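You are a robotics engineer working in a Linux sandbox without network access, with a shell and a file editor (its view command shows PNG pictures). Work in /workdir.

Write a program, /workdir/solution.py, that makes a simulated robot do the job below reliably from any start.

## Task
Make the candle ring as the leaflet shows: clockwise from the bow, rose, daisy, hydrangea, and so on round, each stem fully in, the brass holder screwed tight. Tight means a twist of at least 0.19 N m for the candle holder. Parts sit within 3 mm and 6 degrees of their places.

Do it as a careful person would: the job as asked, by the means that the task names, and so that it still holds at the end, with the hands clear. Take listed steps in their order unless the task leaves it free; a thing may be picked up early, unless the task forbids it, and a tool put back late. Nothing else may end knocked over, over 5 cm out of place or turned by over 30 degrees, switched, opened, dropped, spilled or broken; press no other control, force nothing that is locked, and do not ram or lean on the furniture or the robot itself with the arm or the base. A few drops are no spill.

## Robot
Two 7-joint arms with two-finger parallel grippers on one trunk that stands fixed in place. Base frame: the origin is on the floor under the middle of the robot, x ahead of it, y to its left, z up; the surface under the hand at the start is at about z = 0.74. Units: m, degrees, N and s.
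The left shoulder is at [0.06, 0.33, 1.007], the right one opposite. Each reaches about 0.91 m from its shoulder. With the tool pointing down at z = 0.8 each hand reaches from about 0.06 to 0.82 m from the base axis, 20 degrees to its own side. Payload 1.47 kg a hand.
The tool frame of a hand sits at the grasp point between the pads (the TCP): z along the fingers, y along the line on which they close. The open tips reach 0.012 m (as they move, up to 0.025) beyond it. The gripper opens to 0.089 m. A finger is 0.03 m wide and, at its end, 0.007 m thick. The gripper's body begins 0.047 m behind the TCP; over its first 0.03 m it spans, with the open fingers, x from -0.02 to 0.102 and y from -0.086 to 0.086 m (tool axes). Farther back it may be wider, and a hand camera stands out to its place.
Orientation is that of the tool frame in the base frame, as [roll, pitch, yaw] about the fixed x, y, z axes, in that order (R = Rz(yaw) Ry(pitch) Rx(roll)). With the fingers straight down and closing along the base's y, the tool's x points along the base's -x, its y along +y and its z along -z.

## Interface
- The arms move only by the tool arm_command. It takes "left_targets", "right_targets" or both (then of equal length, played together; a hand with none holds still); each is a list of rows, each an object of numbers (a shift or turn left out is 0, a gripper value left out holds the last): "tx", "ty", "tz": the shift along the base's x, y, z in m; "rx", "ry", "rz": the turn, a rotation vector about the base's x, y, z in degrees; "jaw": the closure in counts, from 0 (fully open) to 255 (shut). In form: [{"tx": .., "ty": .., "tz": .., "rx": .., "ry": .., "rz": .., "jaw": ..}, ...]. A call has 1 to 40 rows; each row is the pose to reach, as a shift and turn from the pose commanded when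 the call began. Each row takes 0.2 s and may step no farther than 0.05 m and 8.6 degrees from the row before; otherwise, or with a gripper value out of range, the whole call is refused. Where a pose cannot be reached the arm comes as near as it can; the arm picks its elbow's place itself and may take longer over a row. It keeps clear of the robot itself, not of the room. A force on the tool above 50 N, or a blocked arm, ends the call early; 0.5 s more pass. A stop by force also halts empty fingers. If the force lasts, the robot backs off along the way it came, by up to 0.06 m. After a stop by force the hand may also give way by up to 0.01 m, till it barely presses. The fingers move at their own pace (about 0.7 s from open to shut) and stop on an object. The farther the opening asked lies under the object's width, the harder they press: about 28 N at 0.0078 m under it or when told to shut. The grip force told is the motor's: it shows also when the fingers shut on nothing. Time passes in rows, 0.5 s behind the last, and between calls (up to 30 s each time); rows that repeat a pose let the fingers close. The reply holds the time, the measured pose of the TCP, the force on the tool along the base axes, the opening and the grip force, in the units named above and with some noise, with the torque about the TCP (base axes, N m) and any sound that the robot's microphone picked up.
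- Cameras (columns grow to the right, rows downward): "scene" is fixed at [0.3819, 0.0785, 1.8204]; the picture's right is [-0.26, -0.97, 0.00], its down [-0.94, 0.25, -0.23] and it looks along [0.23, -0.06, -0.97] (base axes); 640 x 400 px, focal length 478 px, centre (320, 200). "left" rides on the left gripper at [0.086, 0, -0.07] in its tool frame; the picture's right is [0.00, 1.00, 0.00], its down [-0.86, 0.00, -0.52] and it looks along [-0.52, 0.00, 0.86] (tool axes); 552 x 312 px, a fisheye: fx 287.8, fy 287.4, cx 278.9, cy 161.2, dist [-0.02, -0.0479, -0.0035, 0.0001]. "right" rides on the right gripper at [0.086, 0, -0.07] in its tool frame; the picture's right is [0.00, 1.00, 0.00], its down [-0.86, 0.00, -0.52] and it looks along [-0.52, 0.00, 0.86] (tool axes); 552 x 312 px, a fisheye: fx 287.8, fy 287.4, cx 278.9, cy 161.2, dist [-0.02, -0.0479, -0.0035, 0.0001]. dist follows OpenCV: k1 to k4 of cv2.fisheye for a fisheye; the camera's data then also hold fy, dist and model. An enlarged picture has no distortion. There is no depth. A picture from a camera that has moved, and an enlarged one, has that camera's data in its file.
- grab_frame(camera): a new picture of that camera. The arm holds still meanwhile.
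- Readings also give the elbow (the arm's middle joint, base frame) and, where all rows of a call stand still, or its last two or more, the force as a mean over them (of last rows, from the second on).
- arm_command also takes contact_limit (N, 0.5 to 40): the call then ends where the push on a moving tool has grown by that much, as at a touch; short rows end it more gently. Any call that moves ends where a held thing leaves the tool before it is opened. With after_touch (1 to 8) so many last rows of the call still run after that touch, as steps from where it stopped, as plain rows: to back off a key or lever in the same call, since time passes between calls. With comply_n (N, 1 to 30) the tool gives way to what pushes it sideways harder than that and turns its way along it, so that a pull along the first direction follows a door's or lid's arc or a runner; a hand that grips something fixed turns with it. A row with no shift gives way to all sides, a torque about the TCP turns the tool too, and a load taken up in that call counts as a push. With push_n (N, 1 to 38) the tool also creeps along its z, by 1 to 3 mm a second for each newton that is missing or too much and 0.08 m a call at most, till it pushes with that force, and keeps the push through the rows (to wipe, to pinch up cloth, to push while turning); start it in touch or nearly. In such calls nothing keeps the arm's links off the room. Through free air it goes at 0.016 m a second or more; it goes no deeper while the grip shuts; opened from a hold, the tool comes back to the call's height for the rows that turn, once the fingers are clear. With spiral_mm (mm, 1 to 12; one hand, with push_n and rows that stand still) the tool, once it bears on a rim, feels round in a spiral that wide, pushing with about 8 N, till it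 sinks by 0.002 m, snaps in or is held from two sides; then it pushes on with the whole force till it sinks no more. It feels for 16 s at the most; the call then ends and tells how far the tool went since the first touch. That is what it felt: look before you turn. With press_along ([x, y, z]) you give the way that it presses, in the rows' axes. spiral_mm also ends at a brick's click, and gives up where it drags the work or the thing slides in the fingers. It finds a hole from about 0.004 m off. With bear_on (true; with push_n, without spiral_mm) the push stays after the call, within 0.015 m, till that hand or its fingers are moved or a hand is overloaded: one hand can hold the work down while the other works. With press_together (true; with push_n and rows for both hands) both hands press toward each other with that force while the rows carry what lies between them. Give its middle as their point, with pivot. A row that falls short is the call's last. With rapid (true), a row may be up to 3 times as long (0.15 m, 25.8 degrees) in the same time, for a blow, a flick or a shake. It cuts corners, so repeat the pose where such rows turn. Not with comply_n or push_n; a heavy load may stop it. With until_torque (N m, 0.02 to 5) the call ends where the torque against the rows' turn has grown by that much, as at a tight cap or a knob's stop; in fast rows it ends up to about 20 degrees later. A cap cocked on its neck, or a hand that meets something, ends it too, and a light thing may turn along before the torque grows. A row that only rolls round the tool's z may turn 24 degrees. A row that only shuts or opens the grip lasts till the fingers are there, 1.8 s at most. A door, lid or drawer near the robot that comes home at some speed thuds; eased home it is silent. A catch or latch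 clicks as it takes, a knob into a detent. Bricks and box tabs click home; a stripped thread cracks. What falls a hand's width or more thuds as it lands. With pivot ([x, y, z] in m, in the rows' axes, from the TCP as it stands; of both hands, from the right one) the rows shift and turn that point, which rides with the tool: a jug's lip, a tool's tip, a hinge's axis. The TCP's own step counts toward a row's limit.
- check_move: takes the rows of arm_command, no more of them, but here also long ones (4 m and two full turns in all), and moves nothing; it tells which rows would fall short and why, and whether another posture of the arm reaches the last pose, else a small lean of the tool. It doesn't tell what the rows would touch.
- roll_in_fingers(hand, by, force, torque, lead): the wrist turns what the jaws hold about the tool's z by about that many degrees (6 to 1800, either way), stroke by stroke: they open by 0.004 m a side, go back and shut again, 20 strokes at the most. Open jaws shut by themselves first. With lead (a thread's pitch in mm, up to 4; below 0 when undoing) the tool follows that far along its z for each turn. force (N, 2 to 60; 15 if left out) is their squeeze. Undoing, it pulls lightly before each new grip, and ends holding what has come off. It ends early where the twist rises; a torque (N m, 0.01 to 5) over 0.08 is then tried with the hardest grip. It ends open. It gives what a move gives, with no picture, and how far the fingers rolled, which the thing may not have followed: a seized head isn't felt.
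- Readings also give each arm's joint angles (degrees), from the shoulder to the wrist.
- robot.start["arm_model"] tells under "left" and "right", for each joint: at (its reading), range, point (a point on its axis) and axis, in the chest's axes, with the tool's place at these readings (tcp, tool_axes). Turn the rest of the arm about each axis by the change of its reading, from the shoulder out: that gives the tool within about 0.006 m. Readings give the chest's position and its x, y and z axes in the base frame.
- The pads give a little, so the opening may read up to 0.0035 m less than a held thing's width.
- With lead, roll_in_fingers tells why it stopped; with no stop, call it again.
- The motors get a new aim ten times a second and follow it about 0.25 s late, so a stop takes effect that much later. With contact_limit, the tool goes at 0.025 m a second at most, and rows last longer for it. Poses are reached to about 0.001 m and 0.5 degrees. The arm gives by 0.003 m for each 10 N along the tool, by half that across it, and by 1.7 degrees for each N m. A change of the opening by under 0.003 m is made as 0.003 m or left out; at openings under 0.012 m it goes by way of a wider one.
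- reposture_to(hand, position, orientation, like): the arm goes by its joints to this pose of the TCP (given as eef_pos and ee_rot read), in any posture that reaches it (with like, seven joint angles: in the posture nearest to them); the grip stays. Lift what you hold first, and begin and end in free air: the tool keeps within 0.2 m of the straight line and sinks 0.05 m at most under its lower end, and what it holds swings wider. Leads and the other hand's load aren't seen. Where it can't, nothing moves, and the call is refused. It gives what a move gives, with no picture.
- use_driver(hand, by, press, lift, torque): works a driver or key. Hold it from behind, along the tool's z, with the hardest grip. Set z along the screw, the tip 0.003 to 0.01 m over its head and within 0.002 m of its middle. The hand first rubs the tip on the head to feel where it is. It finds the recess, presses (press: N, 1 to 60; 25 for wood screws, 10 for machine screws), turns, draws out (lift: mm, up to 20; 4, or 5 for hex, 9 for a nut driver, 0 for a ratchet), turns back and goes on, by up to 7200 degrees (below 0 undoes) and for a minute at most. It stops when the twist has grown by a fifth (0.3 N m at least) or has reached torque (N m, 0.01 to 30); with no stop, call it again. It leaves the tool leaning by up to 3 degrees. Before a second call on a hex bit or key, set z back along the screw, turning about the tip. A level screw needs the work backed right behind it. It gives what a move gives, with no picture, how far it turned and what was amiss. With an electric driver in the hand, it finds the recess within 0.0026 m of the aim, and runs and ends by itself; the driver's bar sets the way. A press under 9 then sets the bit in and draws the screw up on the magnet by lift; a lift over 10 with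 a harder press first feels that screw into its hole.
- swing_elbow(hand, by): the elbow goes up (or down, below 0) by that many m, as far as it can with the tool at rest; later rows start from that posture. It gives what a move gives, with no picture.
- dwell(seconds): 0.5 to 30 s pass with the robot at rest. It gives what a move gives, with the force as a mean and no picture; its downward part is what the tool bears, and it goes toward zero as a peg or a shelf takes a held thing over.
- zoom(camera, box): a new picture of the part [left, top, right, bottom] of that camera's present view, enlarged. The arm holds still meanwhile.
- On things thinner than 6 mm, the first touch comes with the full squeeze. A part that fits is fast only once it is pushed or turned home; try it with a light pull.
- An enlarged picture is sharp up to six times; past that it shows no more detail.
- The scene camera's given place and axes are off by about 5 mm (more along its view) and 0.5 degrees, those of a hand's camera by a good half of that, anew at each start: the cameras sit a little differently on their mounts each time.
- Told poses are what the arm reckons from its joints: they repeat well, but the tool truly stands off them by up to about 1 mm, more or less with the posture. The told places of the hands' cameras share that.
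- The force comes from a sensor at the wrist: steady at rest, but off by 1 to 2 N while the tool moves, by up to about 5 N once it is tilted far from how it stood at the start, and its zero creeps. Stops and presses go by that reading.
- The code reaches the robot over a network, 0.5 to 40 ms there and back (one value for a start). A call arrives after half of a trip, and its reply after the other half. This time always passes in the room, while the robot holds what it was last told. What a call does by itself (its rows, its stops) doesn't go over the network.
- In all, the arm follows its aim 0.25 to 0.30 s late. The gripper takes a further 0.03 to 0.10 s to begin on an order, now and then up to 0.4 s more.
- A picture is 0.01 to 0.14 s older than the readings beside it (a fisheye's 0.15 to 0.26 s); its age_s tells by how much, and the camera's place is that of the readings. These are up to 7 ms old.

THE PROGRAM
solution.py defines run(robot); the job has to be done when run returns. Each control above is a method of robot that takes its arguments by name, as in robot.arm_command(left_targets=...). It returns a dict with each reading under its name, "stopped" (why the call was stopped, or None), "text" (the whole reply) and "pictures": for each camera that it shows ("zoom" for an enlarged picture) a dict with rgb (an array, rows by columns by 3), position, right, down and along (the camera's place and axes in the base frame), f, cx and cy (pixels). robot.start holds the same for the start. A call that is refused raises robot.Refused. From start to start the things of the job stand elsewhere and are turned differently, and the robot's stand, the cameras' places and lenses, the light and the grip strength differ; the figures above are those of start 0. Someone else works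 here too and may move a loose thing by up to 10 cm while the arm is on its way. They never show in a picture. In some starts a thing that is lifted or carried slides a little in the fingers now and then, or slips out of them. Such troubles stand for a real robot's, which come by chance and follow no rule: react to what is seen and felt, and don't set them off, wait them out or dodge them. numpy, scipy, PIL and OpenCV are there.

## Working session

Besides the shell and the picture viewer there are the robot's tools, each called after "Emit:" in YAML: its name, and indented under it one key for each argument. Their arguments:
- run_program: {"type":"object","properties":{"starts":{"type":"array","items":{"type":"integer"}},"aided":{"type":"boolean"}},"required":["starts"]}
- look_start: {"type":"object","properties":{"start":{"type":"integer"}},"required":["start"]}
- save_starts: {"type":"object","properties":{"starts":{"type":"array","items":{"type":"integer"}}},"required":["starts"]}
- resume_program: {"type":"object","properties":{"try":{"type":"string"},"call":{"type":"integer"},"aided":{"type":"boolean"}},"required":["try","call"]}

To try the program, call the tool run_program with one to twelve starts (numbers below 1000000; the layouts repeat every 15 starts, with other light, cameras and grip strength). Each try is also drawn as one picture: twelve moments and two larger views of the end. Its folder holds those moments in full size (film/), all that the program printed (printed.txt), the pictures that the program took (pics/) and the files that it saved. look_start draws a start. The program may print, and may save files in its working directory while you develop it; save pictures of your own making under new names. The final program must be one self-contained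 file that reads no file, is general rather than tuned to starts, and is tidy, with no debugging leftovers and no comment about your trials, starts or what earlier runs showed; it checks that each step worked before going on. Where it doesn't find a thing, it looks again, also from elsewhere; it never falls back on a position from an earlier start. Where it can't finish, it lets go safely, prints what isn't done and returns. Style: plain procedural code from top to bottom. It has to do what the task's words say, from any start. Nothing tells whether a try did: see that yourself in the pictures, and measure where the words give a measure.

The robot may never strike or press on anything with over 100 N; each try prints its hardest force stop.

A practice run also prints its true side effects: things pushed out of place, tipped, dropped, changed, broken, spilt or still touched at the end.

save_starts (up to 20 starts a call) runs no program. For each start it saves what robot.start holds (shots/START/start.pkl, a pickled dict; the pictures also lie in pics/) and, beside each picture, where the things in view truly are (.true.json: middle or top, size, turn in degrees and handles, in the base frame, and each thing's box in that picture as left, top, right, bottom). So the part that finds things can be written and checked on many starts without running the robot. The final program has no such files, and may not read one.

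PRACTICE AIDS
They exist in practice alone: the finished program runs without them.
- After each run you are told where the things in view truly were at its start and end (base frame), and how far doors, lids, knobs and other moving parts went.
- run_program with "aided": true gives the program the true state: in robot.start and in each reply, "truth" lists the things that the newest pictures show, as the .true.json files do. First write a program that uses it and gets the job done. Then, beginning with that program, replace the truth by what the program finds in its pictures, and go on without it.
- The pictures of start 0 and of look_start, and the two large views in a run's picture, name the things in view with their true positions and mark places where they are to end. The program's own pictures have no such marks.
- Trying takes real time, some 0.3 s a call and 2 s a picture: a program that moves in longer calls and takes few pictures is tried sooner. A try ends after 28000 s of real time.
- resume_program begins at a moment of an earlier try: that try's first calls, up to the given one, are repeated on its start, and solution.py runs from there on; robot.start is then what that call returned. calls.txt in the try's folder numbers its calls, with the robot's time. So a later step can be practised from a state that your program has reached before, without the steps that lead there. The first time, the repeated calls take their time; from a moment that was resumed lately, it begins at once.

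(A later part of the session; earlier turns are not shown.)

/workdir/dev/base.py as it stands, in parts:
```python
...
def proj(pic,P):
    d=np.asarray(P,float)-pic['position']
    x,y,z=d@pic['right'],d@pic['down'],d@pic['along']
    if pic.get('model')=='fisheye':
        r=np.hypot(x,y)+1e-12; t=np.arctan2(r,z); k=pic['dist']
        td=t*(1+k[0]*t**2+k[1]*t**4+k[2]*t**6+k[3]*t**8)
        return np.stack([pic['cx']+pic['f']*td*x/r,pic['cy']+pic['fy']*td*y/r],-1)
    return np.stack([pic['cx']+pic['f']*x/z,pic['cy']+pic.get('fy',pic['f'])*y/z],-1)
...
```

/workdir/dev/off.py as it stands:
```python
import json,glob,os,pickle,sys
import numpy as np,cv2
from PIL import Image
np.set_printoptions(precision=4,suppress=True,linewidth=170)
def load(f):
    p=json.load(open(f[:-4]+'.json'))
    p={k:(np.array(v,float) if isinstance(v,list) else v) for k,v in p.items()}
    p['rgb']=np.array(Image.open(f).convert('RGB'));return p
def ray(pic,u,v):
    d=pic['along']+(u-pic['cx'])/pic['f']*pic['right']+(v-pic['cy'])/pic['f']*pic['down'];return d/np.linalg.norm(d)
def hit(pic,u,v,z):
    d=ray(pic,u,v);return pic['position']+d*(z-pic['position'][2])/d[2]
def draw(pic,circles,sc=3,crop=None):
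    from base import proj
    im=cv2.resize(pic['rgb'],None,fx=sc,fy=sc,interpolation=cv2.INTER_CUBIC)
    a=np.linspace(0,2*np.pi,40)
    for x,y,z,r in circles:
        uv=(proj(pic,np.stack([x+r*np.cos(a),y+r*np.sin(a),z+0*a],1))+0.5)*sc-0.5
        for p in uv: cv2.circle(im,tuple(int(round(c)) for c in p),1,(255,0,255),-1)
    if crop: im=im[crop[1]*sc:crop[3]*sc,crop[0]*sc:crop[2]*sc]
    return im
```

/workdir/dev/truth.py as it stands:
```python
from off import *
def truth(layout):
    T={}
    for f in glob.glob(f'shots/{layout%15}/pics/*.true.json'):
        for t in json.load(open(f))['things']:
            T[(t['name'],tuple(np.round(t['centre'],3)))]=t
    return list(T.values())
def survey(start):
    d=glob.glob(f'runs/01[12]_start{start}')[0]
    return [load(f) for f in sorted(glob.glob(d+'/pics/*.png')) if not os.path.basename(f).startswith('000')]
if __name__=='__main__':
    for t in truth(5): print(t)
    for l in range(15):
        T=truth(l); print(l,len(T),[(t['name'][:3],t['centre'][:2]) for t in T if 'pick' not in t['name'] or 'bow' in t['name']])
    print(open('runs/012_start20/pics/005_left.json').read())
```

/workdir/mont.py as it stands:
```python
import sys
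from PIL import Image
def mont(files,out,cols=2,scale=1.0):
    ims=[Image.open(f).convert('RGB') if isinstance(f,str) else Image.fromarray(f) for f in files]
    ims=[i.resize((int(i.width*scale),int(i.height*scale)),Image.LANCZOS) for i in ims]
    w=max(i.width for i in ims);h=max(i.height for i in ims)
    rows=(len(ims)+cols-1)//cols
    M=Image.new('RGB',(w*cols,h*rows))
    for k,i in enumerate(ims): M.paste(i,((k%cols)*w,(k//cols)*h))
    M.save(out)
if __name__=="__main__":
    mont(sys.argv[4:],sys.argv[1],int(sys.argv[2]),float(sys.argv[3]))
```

View /workdir/pics/a.png

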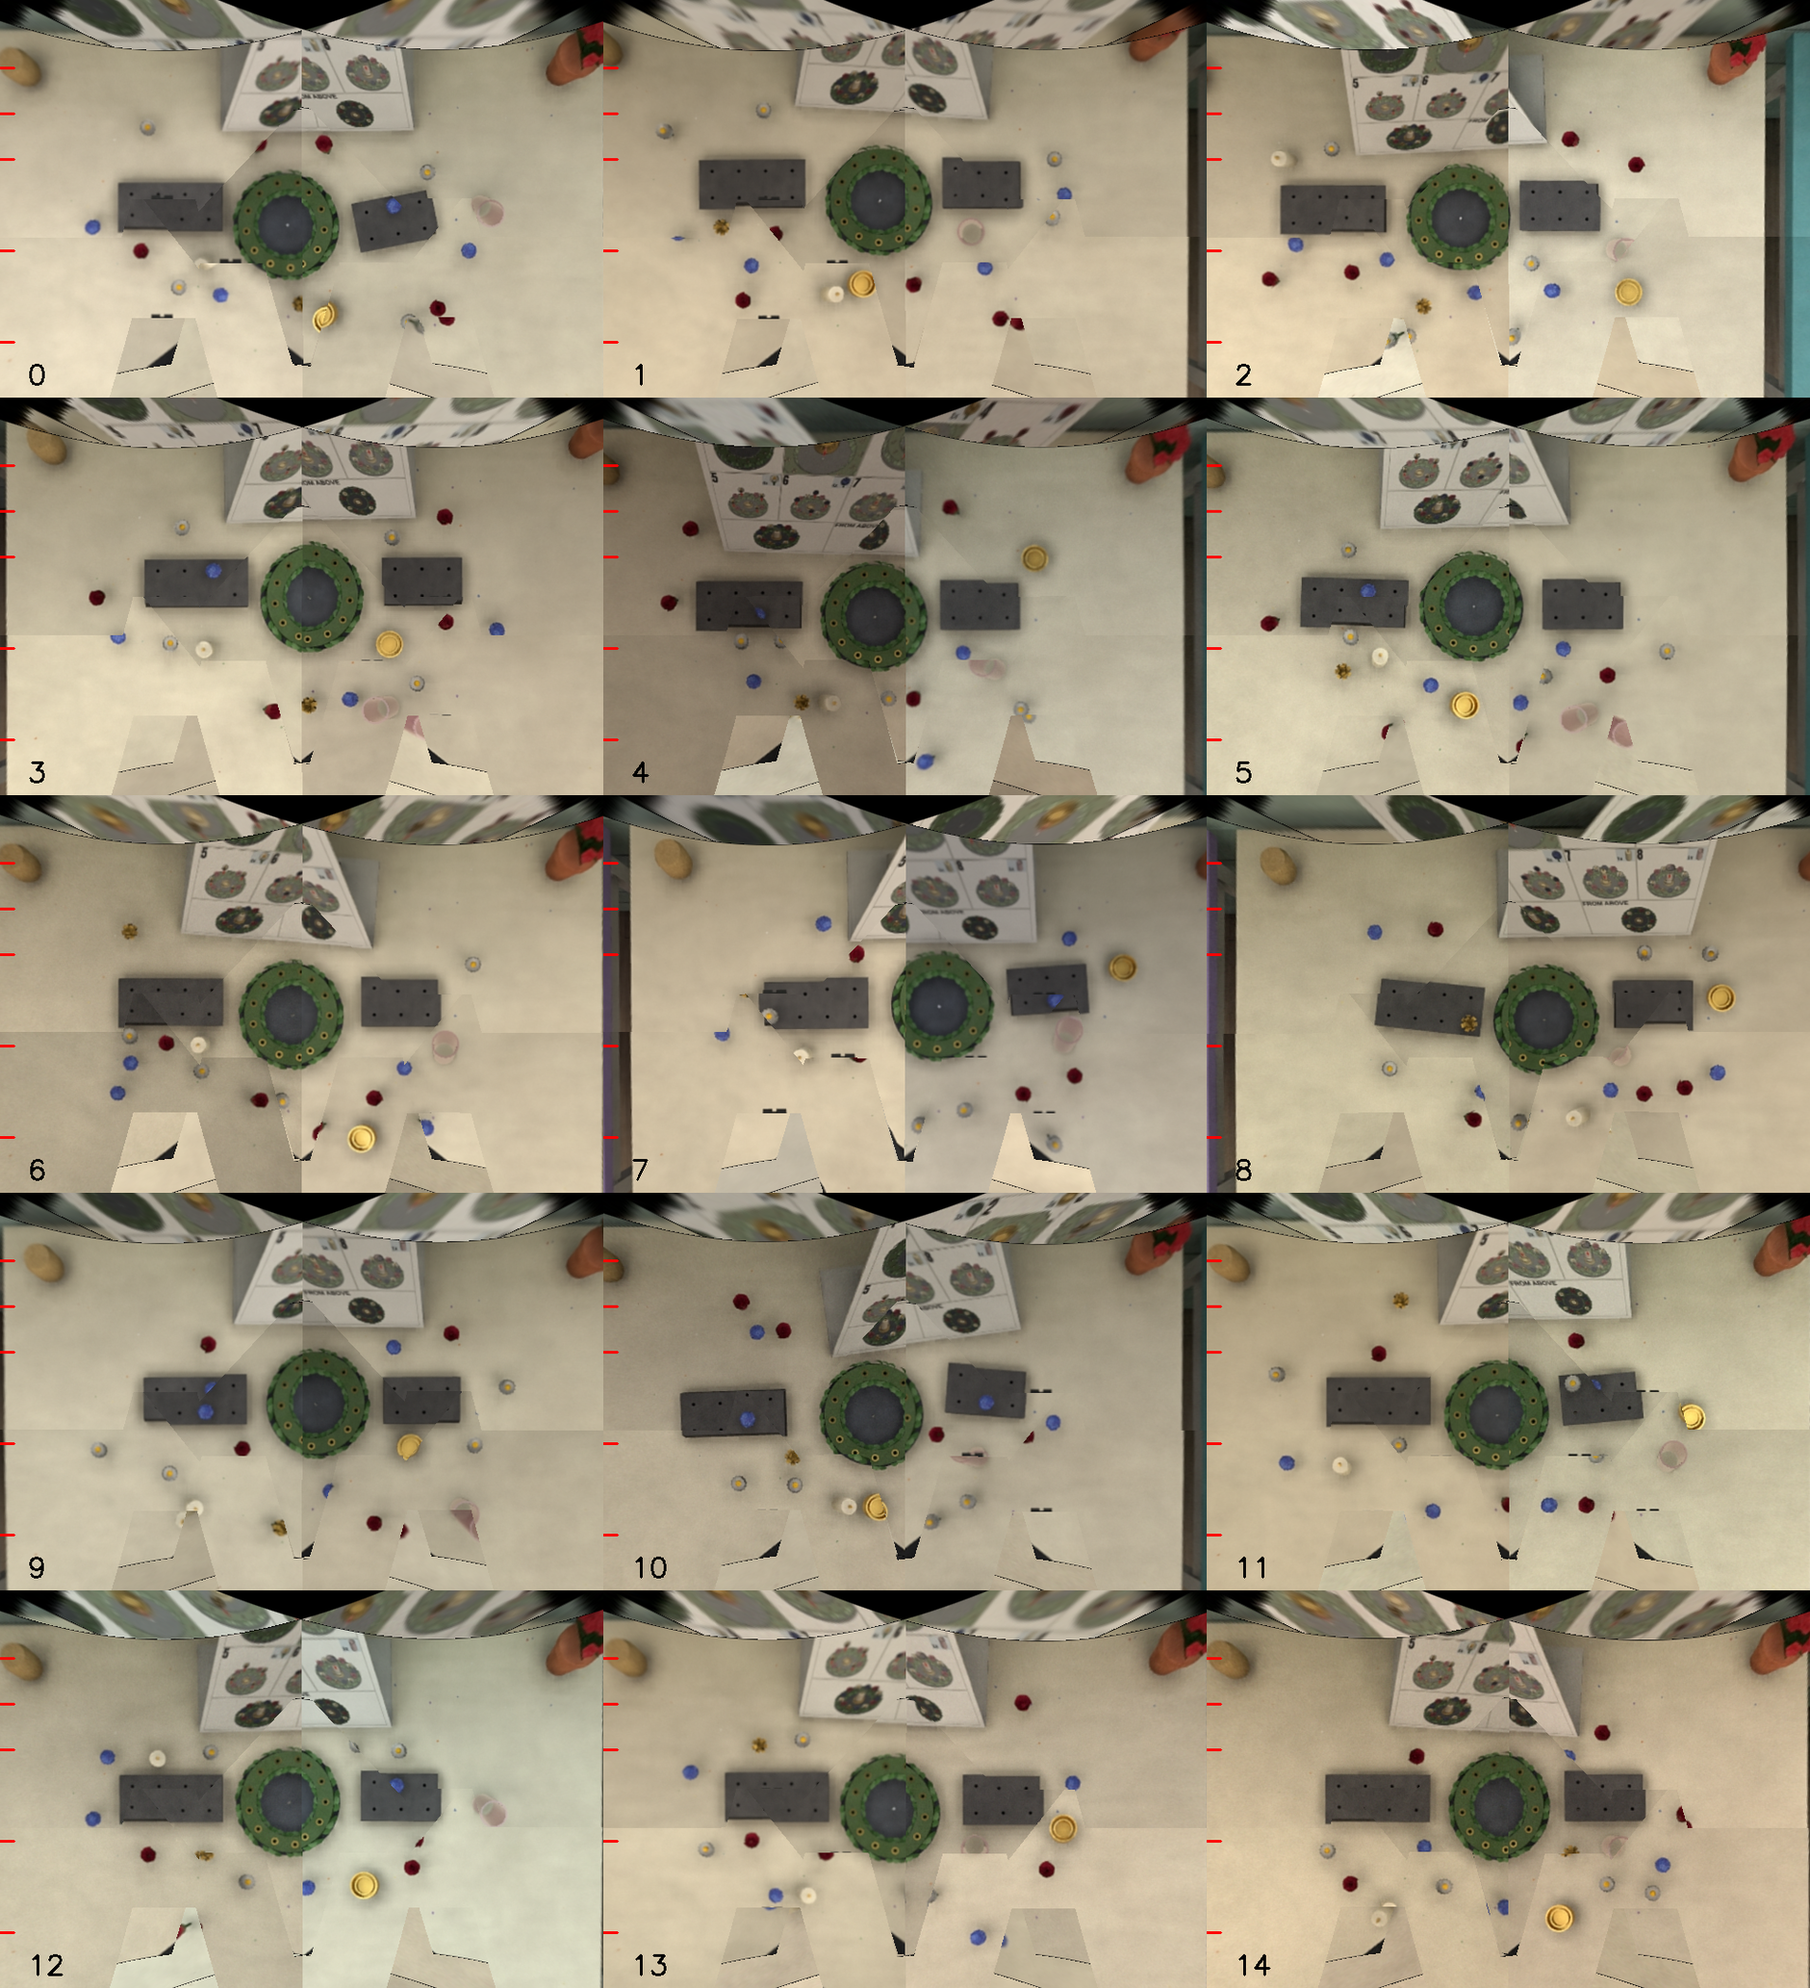

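```bash
cd /workdir && cat > dev/t4.py <<'E'
from truth import *
from base import proj
from scipy.optimize import minimize
# leaflet plane from photo-consistency of left/right views
for s,x0,y0 in ((15,0.865,-0.03),(19,0.81,0.19),(21,0.82,0.05)):
    pics=survey(s); A,B=(pics[2],pics[3]) if s!=19 else (pics[2],pics[4])
    sc=load(glob.glob(f'runs/01[12]_start{s}')[0]+'/pics/000_scene.png')
    def face(p,pic,hi=0.15):
        x,psi,lean=p
        a,b=np.meshgrid(np.arange(-0.18,0.18,0.002),np.arange(0.01,hi,0.002))
        u=np.array([-np.sin(psi),np.cos(psi),0]); n=np.array([np.cos(psi),np.sin(psi),0]); v=n*np.sin(lean)+[0,0,np.cos(lean)]
        P=np.array([x,y0,0.74])+a[...,None]*u+b[...,None]*v
        uv=proj(pic,P).astype(np.float32)
        return cv2.GaussianBlur(cv2.remap(pic['rgb'].mean(-1).astype(np.float32),uv[...,0],uv[...,1],cv2.INTER_LINEAR),(0,0),1.2)
    def cost(p):
        a,b=face(p,A),face(p,B); m=(a>8)&(b>8)
        return -np.corrcoef(a[m],b[m])[0,1]
    best=min((minimize(cost,[x0+dx,ps,le],method='Nelder-Mead',options=dict(initial_simplex=np.array([x0+dx,ps,le])+np.r_[np.zeros((1,3)),np.diag([.01,.05,.1])])) for dx in (0,.02) for ps in (-.1,.1) for le in (.2,.5)),key=lambda r:r.fun)
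    print(s,best.x[0],np.degrees(best.x[1:]),best.fun)
    Image.fromarray(face(best.x,sc,0.5)[::-1,::-1].astype(np.uint8)).save(f'pics/l{s}.png')
E
python3 dev/t4.py; python3 mont.py pics/b.png 3 2 pics/l15.png pics/l19.png pics/l21.png
cat > dev/t5.py <<'E'
from truth import *
from base import proj
sys.path.insert(0,'.')
from mont import mont
def norm(pic):
    rgb=pic['rgb']
    small=cv2.resize(rgb,None,fx=.25,fy=.25,interpolation=cv2.INTER_AREA)
    tab=np.median(rgb[60:250,120:440].reshape(-1,3),0)
    return rgb/tab,tab
def patch(im,pic,c,half=0.04,res=0.001):
    g=np.arange(-half,half+1e-9,res);X,Y=np.meshgrid(g,g)
    uv=proj(pic,np.stack([c[0]+X,c[1]+Y,0*X+c[2]],-1)).astype(np.float32)
    return cv2.remap(im.astype(np.float32),uv[...,0],uv[...,1],cv2.INTER_LINEAR),np.hypot(X,Y)
rows={}
tabs=[]
for s in range(15,30):
    pics=survey(s)
    for t in truth(s):
        k=t['name']
        if 'moss' in k: continue
        c=np.array(t['centre']); c[2]={'battery candle':0.795,'candle chimney':0.785}.get(k,0.78)
        good=[p for p in pics if proj(p,c)[1]<185 or abs(proj(p,c)[0]-279)>90]
        p=min(good,key=lambda p:np.hypot(*(p['position']-c)[:2]))
        im,tab=norm(p); tabs.append(tab)
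        pa,r=patch(im,p,c)
        rows.setdefault(k,[]).append(pa)
print(np.percentile(tabs,[0,10,50,90,100],axis=0))
ims=[]
for k,v in rows.items():
    step=len(v)//15
    ims+=[np.clip(a*160,0,255).astype(np.uint8) for a in v[::step][:15]]
mont(ims,'pics/a.png',15,1.5)
E
python3 dev/t5.py
```

```text
15 0.8616325255510567 [ 1.2284 29.6335] -0.9718484973655223
19 0.8054583317564157 [-1.5891 29.0541] -0.896152993590645
21 0.8293765729432186 [-4.1567 29.7462] -0.9924402615423092
[[ 99.   90.   74. ]
 [136.  123.4 103. ]
 [176.  167.  143. ]
 [209.  194.  165. ]
 [224.  212.  186. ]]
```

View /workdir/pics/a.png

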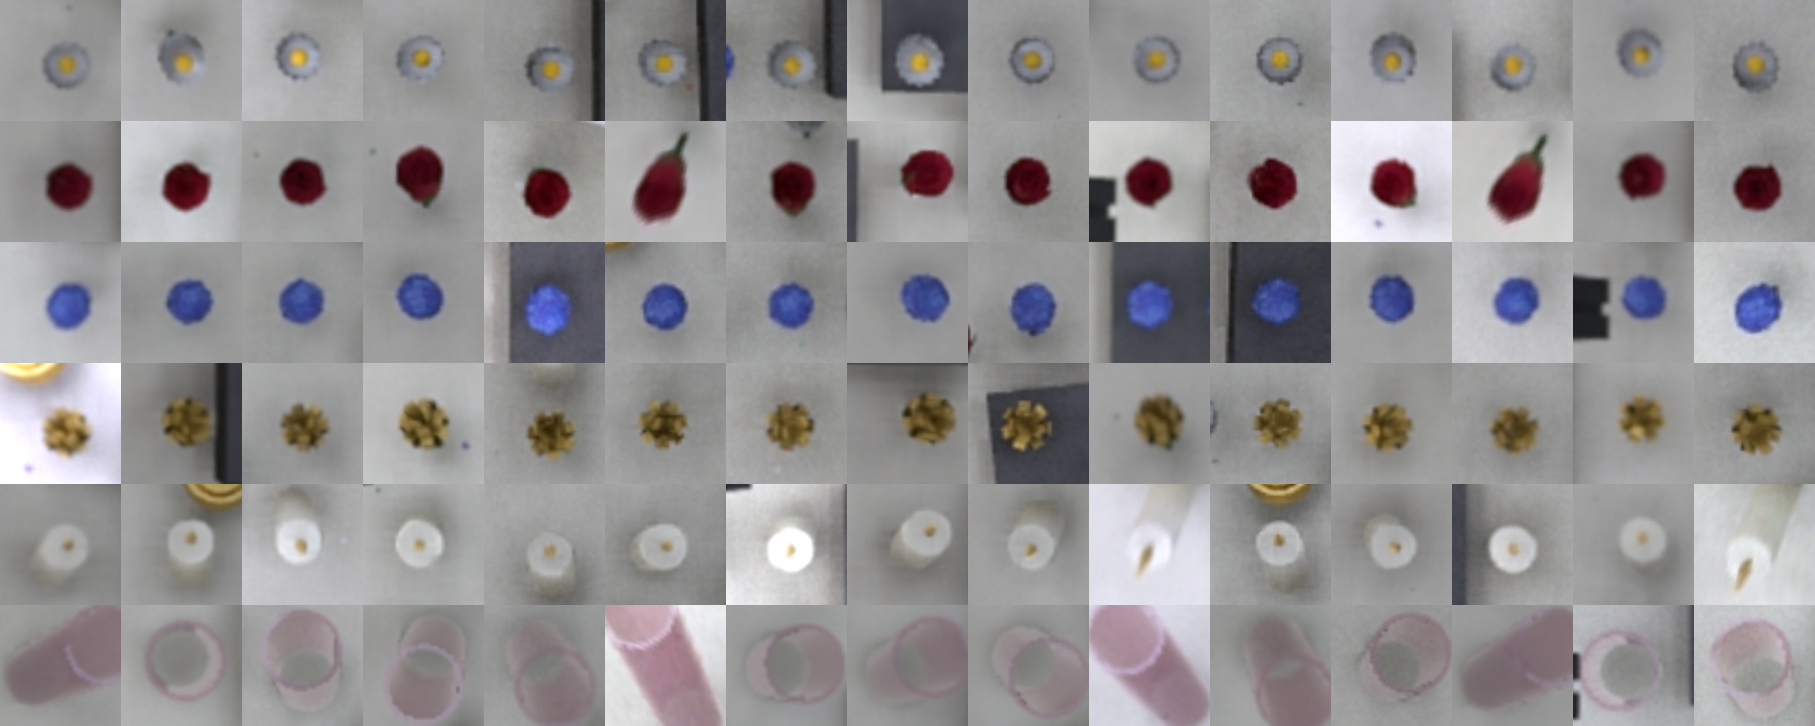

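View /workdir/pics/b.png

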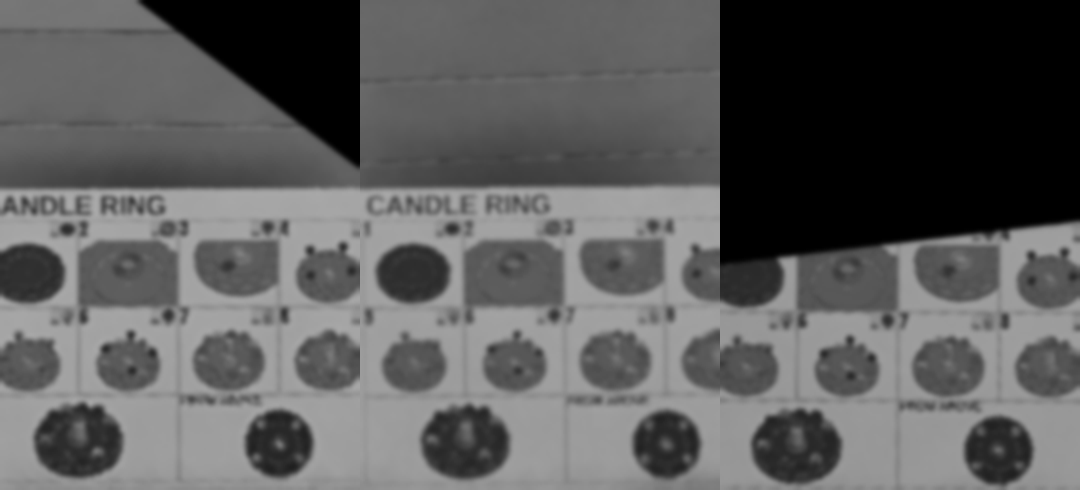

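```bash
cd /workdir
cat > dev/t6.py <<'E'
from truth import *
from base import proj
def tones(pic):
    rgb=pic['rgb'].astype(np.float32)
    lg=np.log(rgb+4)
    c=np.stack([lg[...,0]-lg[...,1],lg[...,2]-lg[...,1],lg.mean(-1)],-1)
    f=c[::4,::4].reshape(-1,3); f=f[(f[:,2]>4)&(abs(f[:,0]-0.05)<0.15)&(abs(f[:,1]+.17)<0.2)]
    t=np.median(f,0)
    return c-t,t
def patch(im,pic,c,half=0.06,res=0.001):
    g=np.arange(-half,half+1e-9,res);X,Y=np.meshgrid(g,g)
    uv=proj(pic,np.stack([c[0]+X,c[1]+Y,0*X+c[2]],-1)).astype(np.float32)
    return cv2.remap(im.astype(np.float32),uv[...,0],uv[...,1],cv2.INTER_LINEAR),np.hypot(X,Y),X,Y
D={};TT=[]
H={0:(0.457,-0.05),1:(0.527,0.09),2:(0.51,-0.265),3:(0.607,-0.19),4:(0.797,-0.285),5:(0.475,0.095),6:(0.397,-0.13),7:(0.772,-0.48),8:(0.705,-0.465),9:(0.593,-0.235),10:(0.46,0.06),11:(0.657,-0.40),12:(0.5,-0.14),13:(0.625,-0.345),14:(0.43,-0.11)}
if __name__=='__main__':
  for s in range(15,30):
    pics=survey(s)
    for p in pics: p['t'],t=tones(p);TT.append(t)
    for t in truth(s)+[dict(name='holder',centre=list(H[s%15])+[0])]:
        k=t['name']
        c=np.array(t['centre'],float); c[2]={'battery candle':0.798,'candle chimney':0.785,'holder':0.765}.get(k,0.78)
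        good=[p for p in pics if proj(p,c)[1]<185 or abs(proj(p,c)[0]-279)>90]
        p=min(good,key=lambda p:np.hypot(*(p['position']-c)[:2]))
        pa,r,X,Y=patch(p['t'],p,c,0.12)
        def add(n,m): D.setdefault(n,[]).append(pa[m])
        if 'moss' in k: add('moss',(r>.072)&(r<.08)); add('plate',r<.04); add('rack',(abs(X-.04)<.02)&(abs(Y-.2)<.02)|(r<.001))
        elif 'daisy' in k:
            i=np.argmin(np.where(r<.01,cv2.blur(pa[...,1],(7,7)),9)); r=np.hypot(X-X.flat[i],Y-Y.flat[i]); add('eye',r<.004); add('petal',(r>.009)&(r<.013))
        elif 'battery' in k:
            i=np.argmin(np.where(r<.012,cv2.blur(pa[...,1],(5,5)),9)); r=np.hypot(X-X.flat[i],Y-Y.flat[i]); add('flame',r<.002); add('wax',(r>.007)&(r<.011))
        elif 'chim' in k: add('chim',(r>.015)&(r<.022))
        elif k=='holder': add(k,r<.018)
        else: add(k,r<.009)
        if k=='bow pick': add('table',(r>.028)&(r<.032))
  print(np.percentile(TT,[0,50,100],axis=0))
  for k,v in D.items():
    a=np.concatenate(v); m=np.array([np.median(x,0) for x in v])
    print(k.ljust(15),'px5/50/95',*[np.percentile(a[:,i],[5,50,95]).round(2) for i in range(3)],' med min/max',*[np.percentile(m[:,i],[0,100]).round(2) for i in range(3)])
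E
python3 dev/t6.py
```

```text
[[-0.005  -0.1929  4.7663]
 [ 0.0623 -0.1534  5.122 ]
 [ 0.1046 -0.1112  5.332 ]]
moss            px5/50/95 [-0.36 -0.27 -0.07] [-0.45 -0.33 -0.26] [-1.1  -0.88 -0.78]  med min/max [-0.28 -0.26] [-0.36 -0.32] [-0.95 -0.84]
plate           px5/50/95 [-0.11 -0.09 -0.06] [0.17 0.19 0.21] [-1.03 -0.91 -0.82]  med min/max [-0.09 -0.08] [0.19 0.2 ] [-0.98 -0.87]
rack            px5/50/95 [-0.1  -0.08 -0.07] [0.17 0.19 0.21] [-0.96 -0.89 -0.77]  med min/max [-0.11 -0.08] [0.17 0.21] [-0.97 -0.76]
eye             px5/50/95 [0.16 0.19 0.21] [-1.27 -0.98 -0.66] [-0.55 -0.42 -0.27]  med min/max [0.15 0.21] [-1.15 -0.52] [-0.58 -0.24]
petal           px5/50/95 [-0.03 -0.02  0.  ] [0.02 0.06 0.08] [-0.45 -0.24 -0.07]  med min/max [-0.03 -0.  ] [0.02 0.08] [-0.32 -0.14]
rose pick       px5/50/95 [0.63 1.86 2.32] [0.   0.7  0.97] [-2.43 -1.97 -1.2 ]  med min/max [0.   2.08] [-0.    0.87] [-2.29 -0.26]
hydrangea pick  px5/50/95 [-0.25 -0.2  -0.1 ] [0.48 0.64 0.73] [-0.72 -0.56 -0.37]  med min/max [-0.22 -0.13] [0.51 0.71] [-0.7  -0.41]
bow pick        px5/50/95 [0.09 0.2  0.26] [-1.03 -0.66 -0.23] [-1.4  -0.87 -0.34]  med min/max [0.13 0.22] [-0.77 -0.38] [-1.13 -0.55]
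table           px5/50/95 [-0.01  0.    0.02] [-0.04 -0.01  0.02] [-0.86 -0.08  0.03]  med min/max [-0.01  0.01] [-0.03  0.07] [-0.86  0.04]
flame           px5/50/95 [0.03 0.12 0.14] [-0.4  -0.3  -0.08] [-0.39 -0.24 -0.08]  med min/max [0.02 0.15] [-0.4  -0.08] [-0.4  -0.08]
wax             px5/50/95 [-0.01 -0.    0.02] [-0.05 -0.    0.01] [-0.12  0.11  0.23]  med min/max [-0.01  0.02] [-0.04  0.  ] [-0.21  0.2 ]
chim            px5/50/95 [0.01 0.08 0.2 ] [-0.02  0.02  0.08] [-0.37 -0.22 -0.07]  med min/max [0.02 0.21] [-0.    0.08] [-0.36 -0.15]
holder          px5/50/95 [0.08 0.15 0.34] [-1.51 -0.53 -0.29] [-1.22 -0.3  -0.02]  med min/max [0.11 0.2 ] [-0.58 -0.48] [-0.47 -0.06]
```

```bash
cd /workdir && cat dev/e3.py dev/e4.py dev/e5.py; for r in 008 009; do echo == $r; cut -c1-260 runs/${r}_start1/printed.txt | tail -32; done; python3 - <<'E'
import sys; sys.path.insert(0,'dev')
from truth import *
print({tuple(t['foot_top_z']) for l in range(15) for t in truth(l)})
s=pickle.load(open('shots/0/start.pkl','rb')); print(s['arm_model']['left']['range'],s['arm_model']['right']['range'])
E
```

```text
def hole(k):
    a=np.radians(175.8-k*360/13); return np.array([0.7035+0.088*np.cos(a),0.0573+0.088*np.sin(a)]),np.degrees(a)
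def run(robot):
    setup(robot)
    home('left');home('right')
    h='left'
    for name,P,k,off in (('rose',[0.634,0.27],1,0),('hydr',[0.558,0.334],3,0.0015),('bow',[0.659,0.394],0,0.003)):
        go(h,[*P,0.87],toolR(0),jaw=jaw_for(0.05),quiet=True)
        fine(h,[*P,0.788],step=0.02)
        pic=grab(h);zoomat(h,pic,[*P,0.77],170)
        go(h,jaw=jaw_for(0.036),quiet=True);st(h,'36')
        go(h,jaw=255,quiet=True);st(h,'shut')
        zoomat(h,pic,[*P,0.77],170);tr(name,P)
        go(h,[*P,0.86],quiet=True);st(h,'up')
        zoomat(h,pic,[*P,0.77],170);tr(name,P)
        H,a=hole(k); yaw=(a+90+90)%180-90
        H=H+off*np.array([np.cos(np.radians(yaw)),np.sin(np.radians(yaw))])
        go(h,[*H,0.86],toolR(yaw),quiet=True)
        fine(h,[*H,0.824])
        pic=grab(h);zoomat(h,pic,[*H,0.785],170);tr(name,H)
        for z in np.arange(0.821,0.7955,-0.002):
            r=go(h,[*(S[h][0][:2]),z],quiet=True);st(h,'%.3f'%z)
            if r[h+'_force'][2]>25: break
        zoomat(h,pic,[*H,0.785],170);tr(name,H)
        go(h,jaw=jaw_for(0.04),quiet=True);st(h,'open')
        go(h,[*H,0.87],quiet=True)
        pic=grab(h);zoomat(h,pic,[*H,0.785],170);tr(name,H);tr('moss',H)
def corr(pic,d):
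    B=np.stack([pic['right'],pic['down'],pic['along']],1); B=Rot.from_matrix(B).as_matrix(); q=dict(pic)
    q['position']=pic['position']+B@d[:3]; B=B@Rot.from_rotvec(d[3:]).as_matrix()
    q['right'],q['down'],q['along']=B.T; return q
def ortho(pic,c,half,res):
    g=np.arange(-half,half+1e-9,res)
    X,Y=np.meshgrid(g,g)
    P=np.stack([c[0]+X,c[1]+Y,np.full_like(X,c[2])],-1)
    uv=proj(pic,P).astype(np.float32)
    return cv2.remap(pic['rgb'],uv[...,0],uv[...,1],cv2.INTER_LINEAR).astype(np.float32),g
dl=np.array([-1.03,-2.9,-2,-3.1,1.1,1.1])/1000
def run(robot):
    setup(robot)
    home('left');home('right')
    h='left';P=np.array([0.52,0.107,0.766])
    go(h,*look_from(h,P,0,31,0.2),quiet=True)
    pic=grab(h);z=corr(zoomat(h,pic,P,130),dl)
    im,g=ortho(z,P,0.04,0.0002)
    m=(im[...,2]<0.55*im[...,0])
    c=max(cv2.findContours(m.astype(np.uint8),0,1)[0],key=len);(u,v),r=cv2.minEnclosingCircle(c)
    P=P[:2]+g[0]+np.array([u,v])*0.0002;print(P,r*0.0002)
    go(h,[*P,0.87],toolR(-70),jaw=jaw_for(0.07),quiet=True)
    go(h,[*P,0.7735],step=0.02,quiet=True);st(h)
    go(h,jaw=255,quiet=True);st(h,'shut')
    pic=grab(h);zoomat(h,pic,[*P,0.76],220)
    go(h,[*P,0.86],quiet=True);robot.dwell(seconds=1);st(h,'up')
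    C=np.array([0.7035,0.0573])
    go(h,[*C,0.86],toolR(-25),quiet=True)
    go(h,[*C,0.80],quiet=True);st(h)
    pic=grab(h);zoomat(h,pic,[*C,0.76],220)
    r=go(h,[*C,0.775],quiet=True,contact_limit=4);st(h,'touch')
    r=robot.arm_command(left_targets=[{}]*3,push_n=10,spiral_mm=4);S['last']=r;st(h,'spiral')
    zoomat(h,pic,[*C,0.76],220)
    for i in range(2):
        r=robot.roll_in_fingers(hand=h,by=1080,force=15,torque=0.3,lead=1.0);S['last']=r;st(h,'roll');tr('moss',C)
        pic=grab(h);zoomat(h,pic,[*C,0.76],220);tr('moss',C)
def run(robot):
    setup(robot)
    h='left';C=S[h][0].copy()
    pic=grab(h);tr('holder',C)
    for i in range(12):
        r=go(h,S[h][0],Rot.from_euler('z',-4,degrees=True).as_matrix()@S[h][1],quiet=True)
        grab(h); T={t['name']:t for t in S['truth']}
        print(S['last']['left_ee_rot'][2],S['last']['left_force'],S['last']['left_torque'],T['moss ring base']['yaw'],T.get('candle holder',{}).get('yaw'))
    tr('holder',C)
    go(h,jaw=jaw_for(0.07),quiet=True)
    go(h,[*C[:2],0.9],quiet=True)
    pic=grab(h);tr('moss',C);C=np.array([t for t in S['truth'] if 'moss' in t['name']][0]['centre'])[:2]
    C=np.array([0.7037,0.057])
    for h,P,z,gap,z1,tilt in (('left',[0.5,0.172],0.80,0.05,0.835,0),('right',[0.639,-0.141],0.835,0.065,0.872,15)):
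        yaw=0 if h=='left' else 30
        go(h,[*P,0.96],toolR(yaw,tilt),jaw=jaw_for(gap),quiet=True)
        go(h,[*P,z],step=0.02,quiet=True)
        go(h,jaw=255,quiet=True);st(h,'shut')
        pic=grab(h)
        go(h,[*P,0.96],quiet=True);S['last']=robot.dwell(seconds=1);st(h,'up')
        go(h,[*C,0.96],quiet=True)
        go(h,[*C,z+0.04],quiet=True);st(h)
        pic=grab(h)
        r=go(h,[*C,z+0.02],quiet=True,contact_limit=5);st(h,'touch')
        pic=grab(h);tr('batt',C);tr('chim',C)
        go(h,jaw=jaw_for(gap),quiet=True)
        go(h,[*C,0.96],quiet=True)
        pic=grab(h);tr('batt',C);tr('chim',C)
        go(h,[0.45,0.3 if h=='left' else -0.3,1.0],quiet=True)
== 008
0 160 [0.704, 0.0571, 0.7843] [0.2, -0.4, 0.1] [-0.01, 0.02, 0.01]  31.5
1 320 [0.7041, 0.0571, 0.784] [0.0, 0.0, 0.2] [0.0, -0.03, 0.01]  41.9
2 480 [0.7038, 0.0567, 0.7842] [-0.3, -0.5, 0.0] [-0.02, -0.04, 0.04]  51.3
3 640 [0.7037, 0.0569, 0.7843] [-0.2, 0.0, 0.1] [-0.01, -0.05, 0.0]  61.7
4 800 [0.7038, 0.0567, 0.7843] [-0.3, 0.2, 0.0] [0.0, -0.01, -0.01]  70.1
5 960 [0.7037, 0.0569, 0.7841] [-0.3, -0.5, 0.0] [0.01, -0.02, 0.03]  80.0
6 1120 [0.7036, 0.0566, 0.7839] [-0.4, -0.4, 0.0] [0.02, -0.01, -0.02]  88.2
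7 1280 [0.7038, 0.0567, 0.784] [-0.1, -0.2, -0.1] [0.0, -0.07, -0.04]  98.5
8 1418 [0.7037, 0.057, 0.7839] [-0.1, 0.5, 0.1] [-0.04, 0.02, -0.13] stopped in row 14 (left hand): the torque grew by the amount asked; th 109.0
Traceback (most recent call last):
  File "solution.py", line 92, in run
    y=S['last']['left_ee_rot'][2]
      ~~~~~~~~~^^^^^^^^^^^^^^^
KeyError: 'left_ee_rot'
== 009
   truth {'name': 'candle holder', 'centre': [0.704, 0.057, 0.768], 'size': [0.055, 0.055, 0.028], 'yaw': -123.0, 'tilt': 0, 'foot_top_z': [0.754, 0.782]}
-103.8 [-0.4, -0.1, 0.0] [0.04, -0.03, 0.02] -94.0 None
-107.8 [-0.4, 0.1, 0.1] [-0.03, -0.02, 0.02] -94.0 None
-111.8 [-0.3, 0.0, 0.3] [-0.04, 0.0, 0.02] -94.0 None
-115.9 [-0.5, 0.1, 0.2] [-0.03, -0.03, 0.03] -94.0 None
-119.9 [-0.3, 0.1, -0.1] [-0.01, -0.02, 0.03] -94.0 None
-123.9 [-0.3, -0.1, 0.2] [0.02, -0.02, 0.02] -94.0 None
-127.9 [-7.4, 3.2, 12.8] [0.1, 0.17, 0.04] -94.0 None
-131.7 [-7.3, 3.6, 12.9] [0.05, 0.2, 0.04] -94.0 None
-135.7 [-7.2, 3.8, 12.6] [0.08, 0.18, 0.04] -94.0 None
-139.7 [-6.9, 3.9, 12.9] [0.12, 0.2, 0.04] -94.0 -162.0
-143.6 [-7.0, 3.4, 13.1] [0.14, 0.18, 0.04] -94.0 -166.0
-148.0 [-6.9, 3.0, 12.7] [0.18, 0.18, 0.04] -94.0 -171.0
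   truth {'name': 'candle holder', 'centre': [0.704, 0.057, 0.768], 'size': [0.055, 0.055, 0.028], 'yaw': -171.0, 'tilt': 0, 'foot_top_z': [0.754, 0.782]}
   truth {'name': 'moss ring base', 'centre': [0.704, 0.057, 0.756], 'size': [0.226, 0.226, 0.032], 'yaw': -94.0, 'tilt': 0, 'foot_top_z': [0.74, 0.772]}
shut left [0.5001, 0.1717, 0.8001] [-179.8, -0.3, 0.1] F [0.0, 0.0, 0.7] T [-0.05, -0.02, 0.0] gap 0.0321 24.4 None 88.7 []
up left [0.5001, 0.1718, 0.9203] [-179.8, -0.2, 0.1] F [0.0, -0.1, -0.4] T [0.02, -0.01, 0.0] gap 0.0321 25.1 None 91.4 []
 left [0.7052, 0.0575, 0.8465] [-179.8, -0.4, 0.1] F [-0.1, 0.4, 0.6] T [-0.05, -0.05, -0.01] gap 0.0321 24.8 None 94.2 []
touch left [0.7045, 0.0567, 0.8297] [-179.8, -0.3, 0.1] F [0.0, 0.0, 0.3] T [-0.01, -0.04, 0.0] gap 0.0321 24.4 stopped in row 1 (left hand): the force on the tool changed by as much as was asked; the commanded pose now lies on the row's line, as far along as 
   truth {'name': 'battery candle', 'centre': [0.704, 0.057, 0.808], 'size': [0.032, 0.032, 0.076], 'yaw': 155.0, 'tilt': 0, 'foot_top_z': [0.77, 0.846]}
   truth {'name': 'candle chimney', 'centre': [0.639, -0.141, 0.784], 'size': [0.048, 0.047, 0.088], 'yaw': 177.0, 'tilt': 0, 'foot_top_z': [0.74, 0.828]}
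   truth {'name': 'battery candle', 'centre': [0.704, 0.057, 0.808], 'size': [0.032, 0.032, 0.076], 'yaw': 154.0, 'tilt': 0, 'foot_top_z': [0.77, 0.846]}
   truth {'name': 'candle chimney', 'centre': [0.639, -0.141, 0.784], 'size': [0.048, 0.047, 0.088], 'yaw': 177.0, 'tilt': 0, 'foot_top_z': [0.74, 0.828]}
shut right [0.6385, -0.1407, 0.8346] [180.0, -14.9, 29.9] F [-0.2, 0.0, -0.3] T [0.01, -0.05, 0.01] gap 0.0475 25.0 None 107.4 []
up right [0.6393, -0.1412, 0.9196] [180.0, -14.8, 29.9] F [0.0, 0.2, -0.8] T [0.0, 0.0, 0.0] gap 0.0475 25.0 None 110.1 []
 right [0.7046, 0.0588, 0.8939] [-179.3, -16.1, 29.8] F [1.6, 2.9, 5.1] T [-0.2, 0.26, 0.03] gap 0.0467 24.7 None 113.6 []
touch right [0.7033, 0.0559, 0.8783] [180.0, -15.1, 29.9] F [-0.1, 0.0, -0.8] T [0.02, -0.01, 0.02] gap 0.0467 23.0 stopped in row 1 (right hand): the force on the tool changed by as much as was asked; the commanded pose now lies on the row's line, as far alon
   truth {'name': 'battery candle', 'centre': [0.738, 0.093, 0.768], 'size': [0.032, 0.032, 0.076], 'yaw': -153.0, 'tilt': 90, 'foot_top_z': [0.747, 0.789]}
   truth {'name': 'candle chimney', 'centre': [0.716, 0.064, 0.835], 'size': [0.048, 0.047, 0.088], 'yaw': -179.0, 'tilt': 31, 'foot_top_z': [0.781, 0.89]}
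   truth {'name': 'battery candle', 'centre': [0.739, 0.093, 0.768], 'size': [0.032, 0.032, 0.076], 'yaw': -153.0, 'tilt': 90, 'foot_top_z': [0.747, 0.789]}
   truth {'name': 'candle chimney', 'centre': [0.699, -0.003, 0.792], 'size': [0.048, 0.047, 0.088], 'yaw': 94.0, 'tilt': 72, 'foot_top_z': [0.747, 0.837]}
{(0.741, 0.788), (0.74, 0.828), (0.74, 0.772), (0.74, 0.816), (0.74, 0.787)}
[[-175.0, 175.0], [-116.0, 118.0], [-175.0, 175.0], [-3.0, 181.0], [-175.0, 175.0], [-95.0, 178.0], [-175.0, 175.0]] [[-175.0, 175.0], [-116.0, 118.0], [-175.0, 175.0], [-3.0, 181.0], [-175.0, 175.0], [-95.0, 178.0], [-175.0, 175.0]]
```

```bash
cd /workdir && cut -c1-220 runs/010_start1/printed.txt | head -20; echo; sed -n '/^def run/,$p' runs/008_start1/solution.py; cut -c1-150 runs/008_start1/calls.txt | tail -8; cut -c1-150 runs/009_start1/calls.txt | head -4;  cut -c1-150 runs/010_start1/calls.txt | head -4; cut -c1-330 runs/007_start1/printed.txt | tail -12
```

```text
   truth {'name': 'candle holder', 'centre': [0.704, 0.057, 0.766], 'size': [0.055, 0.055, 0.028], 'yaw': -18.0, 'tilt': 0, 'foot_top_z': [0.752, 0.78]}
-78.0 [-0.7, 0.0, 0.0] [-0.03, -0.01, 0.14] -94.0 -21.0
-82.0 [-0.6, -0.6, 0.2] [0.03, 0.0, 0.2] -94.0 -25.0
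-85.7 [-0.9, -0.3, -0.1] [0.03, -0.02, 0.25] -94.0 -29.0
-89.9 [-0.8, 0.2, 0.0] [0.0, -0.03, 0.27] -94.0 -33.0
-93.7 [-1.0, -0.1, 0.1] [0.02, -0.07, 0.34] -94.0 -37.0
-97.7 [-0.7, -0.1, 0.1] [0.0, -0.03, 0.35] -94.0 -41.0
-101.0 [-1.0, 0.6, 0.4] [0.0, 0.02, 0.67] -96.0 -44.0
-105.7 [-1.2, -0.7, 0.4] [0.0, 0.01, 0.49] -97.0 None
-109.6 [0.3, 3.3, 0.3] [0.01, 0.0, 0.35] -97.0 None
-113.8 [-1.2, 2.7, 0.6] [0.01, -0.06, 0.27] -97.0 None
-117.9 [-2.3, 0.9, 1.0] [-0.02, -0.08, 0.19] -97.0 None
-121.6 [-4.2, 1.5, 3.1] [0.01, -0.1, 0.36] -97.0 None
   truth {'name': 'moss ring base', 'centre': [0.704, 0.058, 0.756], 'size': [0.226, 0.226, 0.032], 'yaw': -97.0, 'tilt': 0, 'foot_top_z': [0.74, 0.772]}
shut left [0.4992, 0.1717, 0.7997] [-180.0, -0.2, 0.1] F [0.0, -0.2, 0.7] T [-0.02, -0.01, -0.01] gap 0.0321 24.2 None 124.8 []
up left [0.4997, 0.1719, 0.9598] [-179.9, -0.2, 0.1] F [-0.1, 0.1, -0.5] T [-0.02, -0.02, -0.01] gap 0.0321 24.8 None 127.7 []
 left [0.7037, 0.0576, 0.8395] [180.0, 0.0, 0.3] F [-0.2, 0.6, -0.9] T [-0.09, -0.03, -0.01] gap 0.0321 24.9 None 131.9 []
touch left [0.7043, 0.0572, 0.8281] [180.0, 0.0, 0.3] F [0.0, 0.1, -0.2] T [-0.04, -0.03, 0.0] gap 0.0321 25.2 stopped in row 1 (left hand): the force on the tool changed by as much as was asked; the commanded pose now l
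   truth {'name': 'battery candle', 'centre': [0.705, 0.057, 0.806], 'size': [0.032, 0.032, 0.076], 'yaw': 155.0, 'tilt': 0, 'foot_top_z': [0.768, 0.844]}
   truth {'name': 'candle chimney', 'centre': [0.639, -0.141, 0.784], 'size': [0.048, 0.047, 0.088], 'yaw': 177.0, 'tilt': 0, 'foot_top_z': [0.74, 0.828]}

def run(robot):
    setup(robot)
    h='left';C=S[h][0].copy()
    pic=grab(h);tr('holder',C)
    tot=0;yaw=-25
    def turn(yaw,**kw): return go(h,S[h][0],toolR(yaw),quiet=True,dstep=20,**kw)
    for i in range(12):
        go(h,jaw=jaw_for(0.063),quiet=True)
        turn(60)
        go(h,jaw=255,quiet=True)
        r=go(h,S[h][0],toolR(-100),quiet=True,dstep=12,until_torque=0.08)
        a=60-r['left_ee_rot'][2]; tot+=a
        print(i,round(tot),r['left_eef_pos'],r['left_force'],r['left_torque'],(r['stopped'] or '')[:70],r['time_s'])
        if i%3==0 or r['stopped']: grab(h);tr('holder',C)
        if r['stopped']: break
    for i in range(12):
        y=S['last']['left_ee_rot'][2]
        if y<-120:
            go(h,jaw=jaw_for(0.063),quiet=True); turn(60); go(h,jaw=255,quiet=True); y=60
        r=go(h,S[h][0],Rot.from_euler('z',-4,degrees=True).as_matrix()@S[h][1],quiet=True)
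        r=grab(h); T={t['name']:t for t in S['last']['truth']}
        print(S['last']['left_ee_rot'][2],S['last']['left_force'],S['last']['left_torque'],T['moss ring base']['yaw'],T.get('candle holder',{}).get('yaw'))
    tr('holder',C)
51 91.6 s arm_command
52 93.1 s arm_command
53 98.5 s arm_command
54 100.3 s arm_command
55 102.6 s arm_command
56 104.2 s arm_command
57 109.0 s arm_command
58 109.0 s grab_frame
1 3.7 s reposture_to
2 7.1 s reposture_to
3 9.4 s arm_command
4 9.4 s grab_frame
1 3.7 s reposture_to
2 7.1 s reposture_to
3 9.4 s arm_command
4 9.4 s grab_frame
 left [0.5192, 0.1054, 0.7725] [179.8, 0.0, -70.1] F [-0.4, 0.0, 0.3] T [-0.01, -0.07, 0.0] gap 0.0699 0.1 None 13.6 []
shut left [0.5193, 0.1055, 0.7727] [179.9, 0.0, -70.1] F [-0.3, -0.1, 0.3] T [0.01, -0.05, 0.0] gap 0.0548 25.1 None 15.3 []
up left [0.5192, 0.1066, 0.8589] [179.8, 0.1, -70.0] F [0.0, 0.3, -1.4] T [-0.04, -0.02, 0.0] gap 0.0548 25.1 None 16.5 []
 left [0.7041, 0.057, 0.7998] [179.8, -0.1, -25.2] F [-0.1, -0.3, -0.4] T [0.04, -0.03, -0.01] gap 0.0548 24.7 None 20.8 []
touch left [0.7037, 0.0569, 0.7847] [179.8, -0.1, -25.1] F [-0.3, -0.5, 0.3] T [0.06, -0.03, 0.01] gap 0.0548 24.5 stopped in row 1 (left hand): the force on the tool changed by as much as was asked; the commanded pose now lies on the row's line, as far along as the tool got 22.4 []
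spiral left [0.7022, 0.0578, 0.7845] [179.8, -0.7, -25.6] F [0.1, -0.1, 0.2] T [0.0, 0.0, 0.01] gap 0.0548 24.3 stopped in row 3 (left hand): it sank and bears again, or is held from two sides; the commanded pose is now the measured one 27.8 [('the left tool went since the first touch', [-0.0014, 0.0007, 0.0])]
roll left [0.7021, 0.0583, 0.7832] [179.8, 0.5, 163.5] F [0.0, -0.1, 0.0] T [0.02, -0.01, 0.0] gap 0.0691 0.0 None 91.4 [('fingers rolled', 1070.0), ('strokes', 7)]
   truth {'name': 'moss ring base', 'centre': [0.703, 0.058, 0.756], 'size': [0.226, 0.226, 0.032], 'yaw': -94.0, 'tilt': 0, 'foot_top_z': [0.74, 0.772]}
   truth {'name': 'moss ring base', 'centre': [0.703, 0.058, 0.756], 'size': [0.226, 0.226, 0.032], 'yaw': -94.0, 'tilt': 0, 'foot_top_z': [0.74, 0.772]}
roll left [0.7024, 0.0588, 0.7833] [-179.7, -0.5, -27.7] F [-0.1, 0.2, 0.1] T [-0.03, -0.02, 0.0] gap 0.0691 0.1 the twist at the wrist rose to the torque asked for 134.2 [('fingers rolled', 363.0), ('strokes', 5)]
   truth {'name': 'moss ring base', 'centre': [0.703, 0.059, 0.756], 'size': [0.226, 0.226, 0.032], 'yaw': -97.0, 'tilt': 0, 'foot_top_z': [0.74, 0.772]}
   truth {'name': 'moss ring base', 'centre': [0.703, 0.059, 0.756], 'size': [0.226, 0.226, 0.032], 'yaw': -97.0, 'tilt': 0, 'foot_top_z': [0.74, 0.772]}
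```

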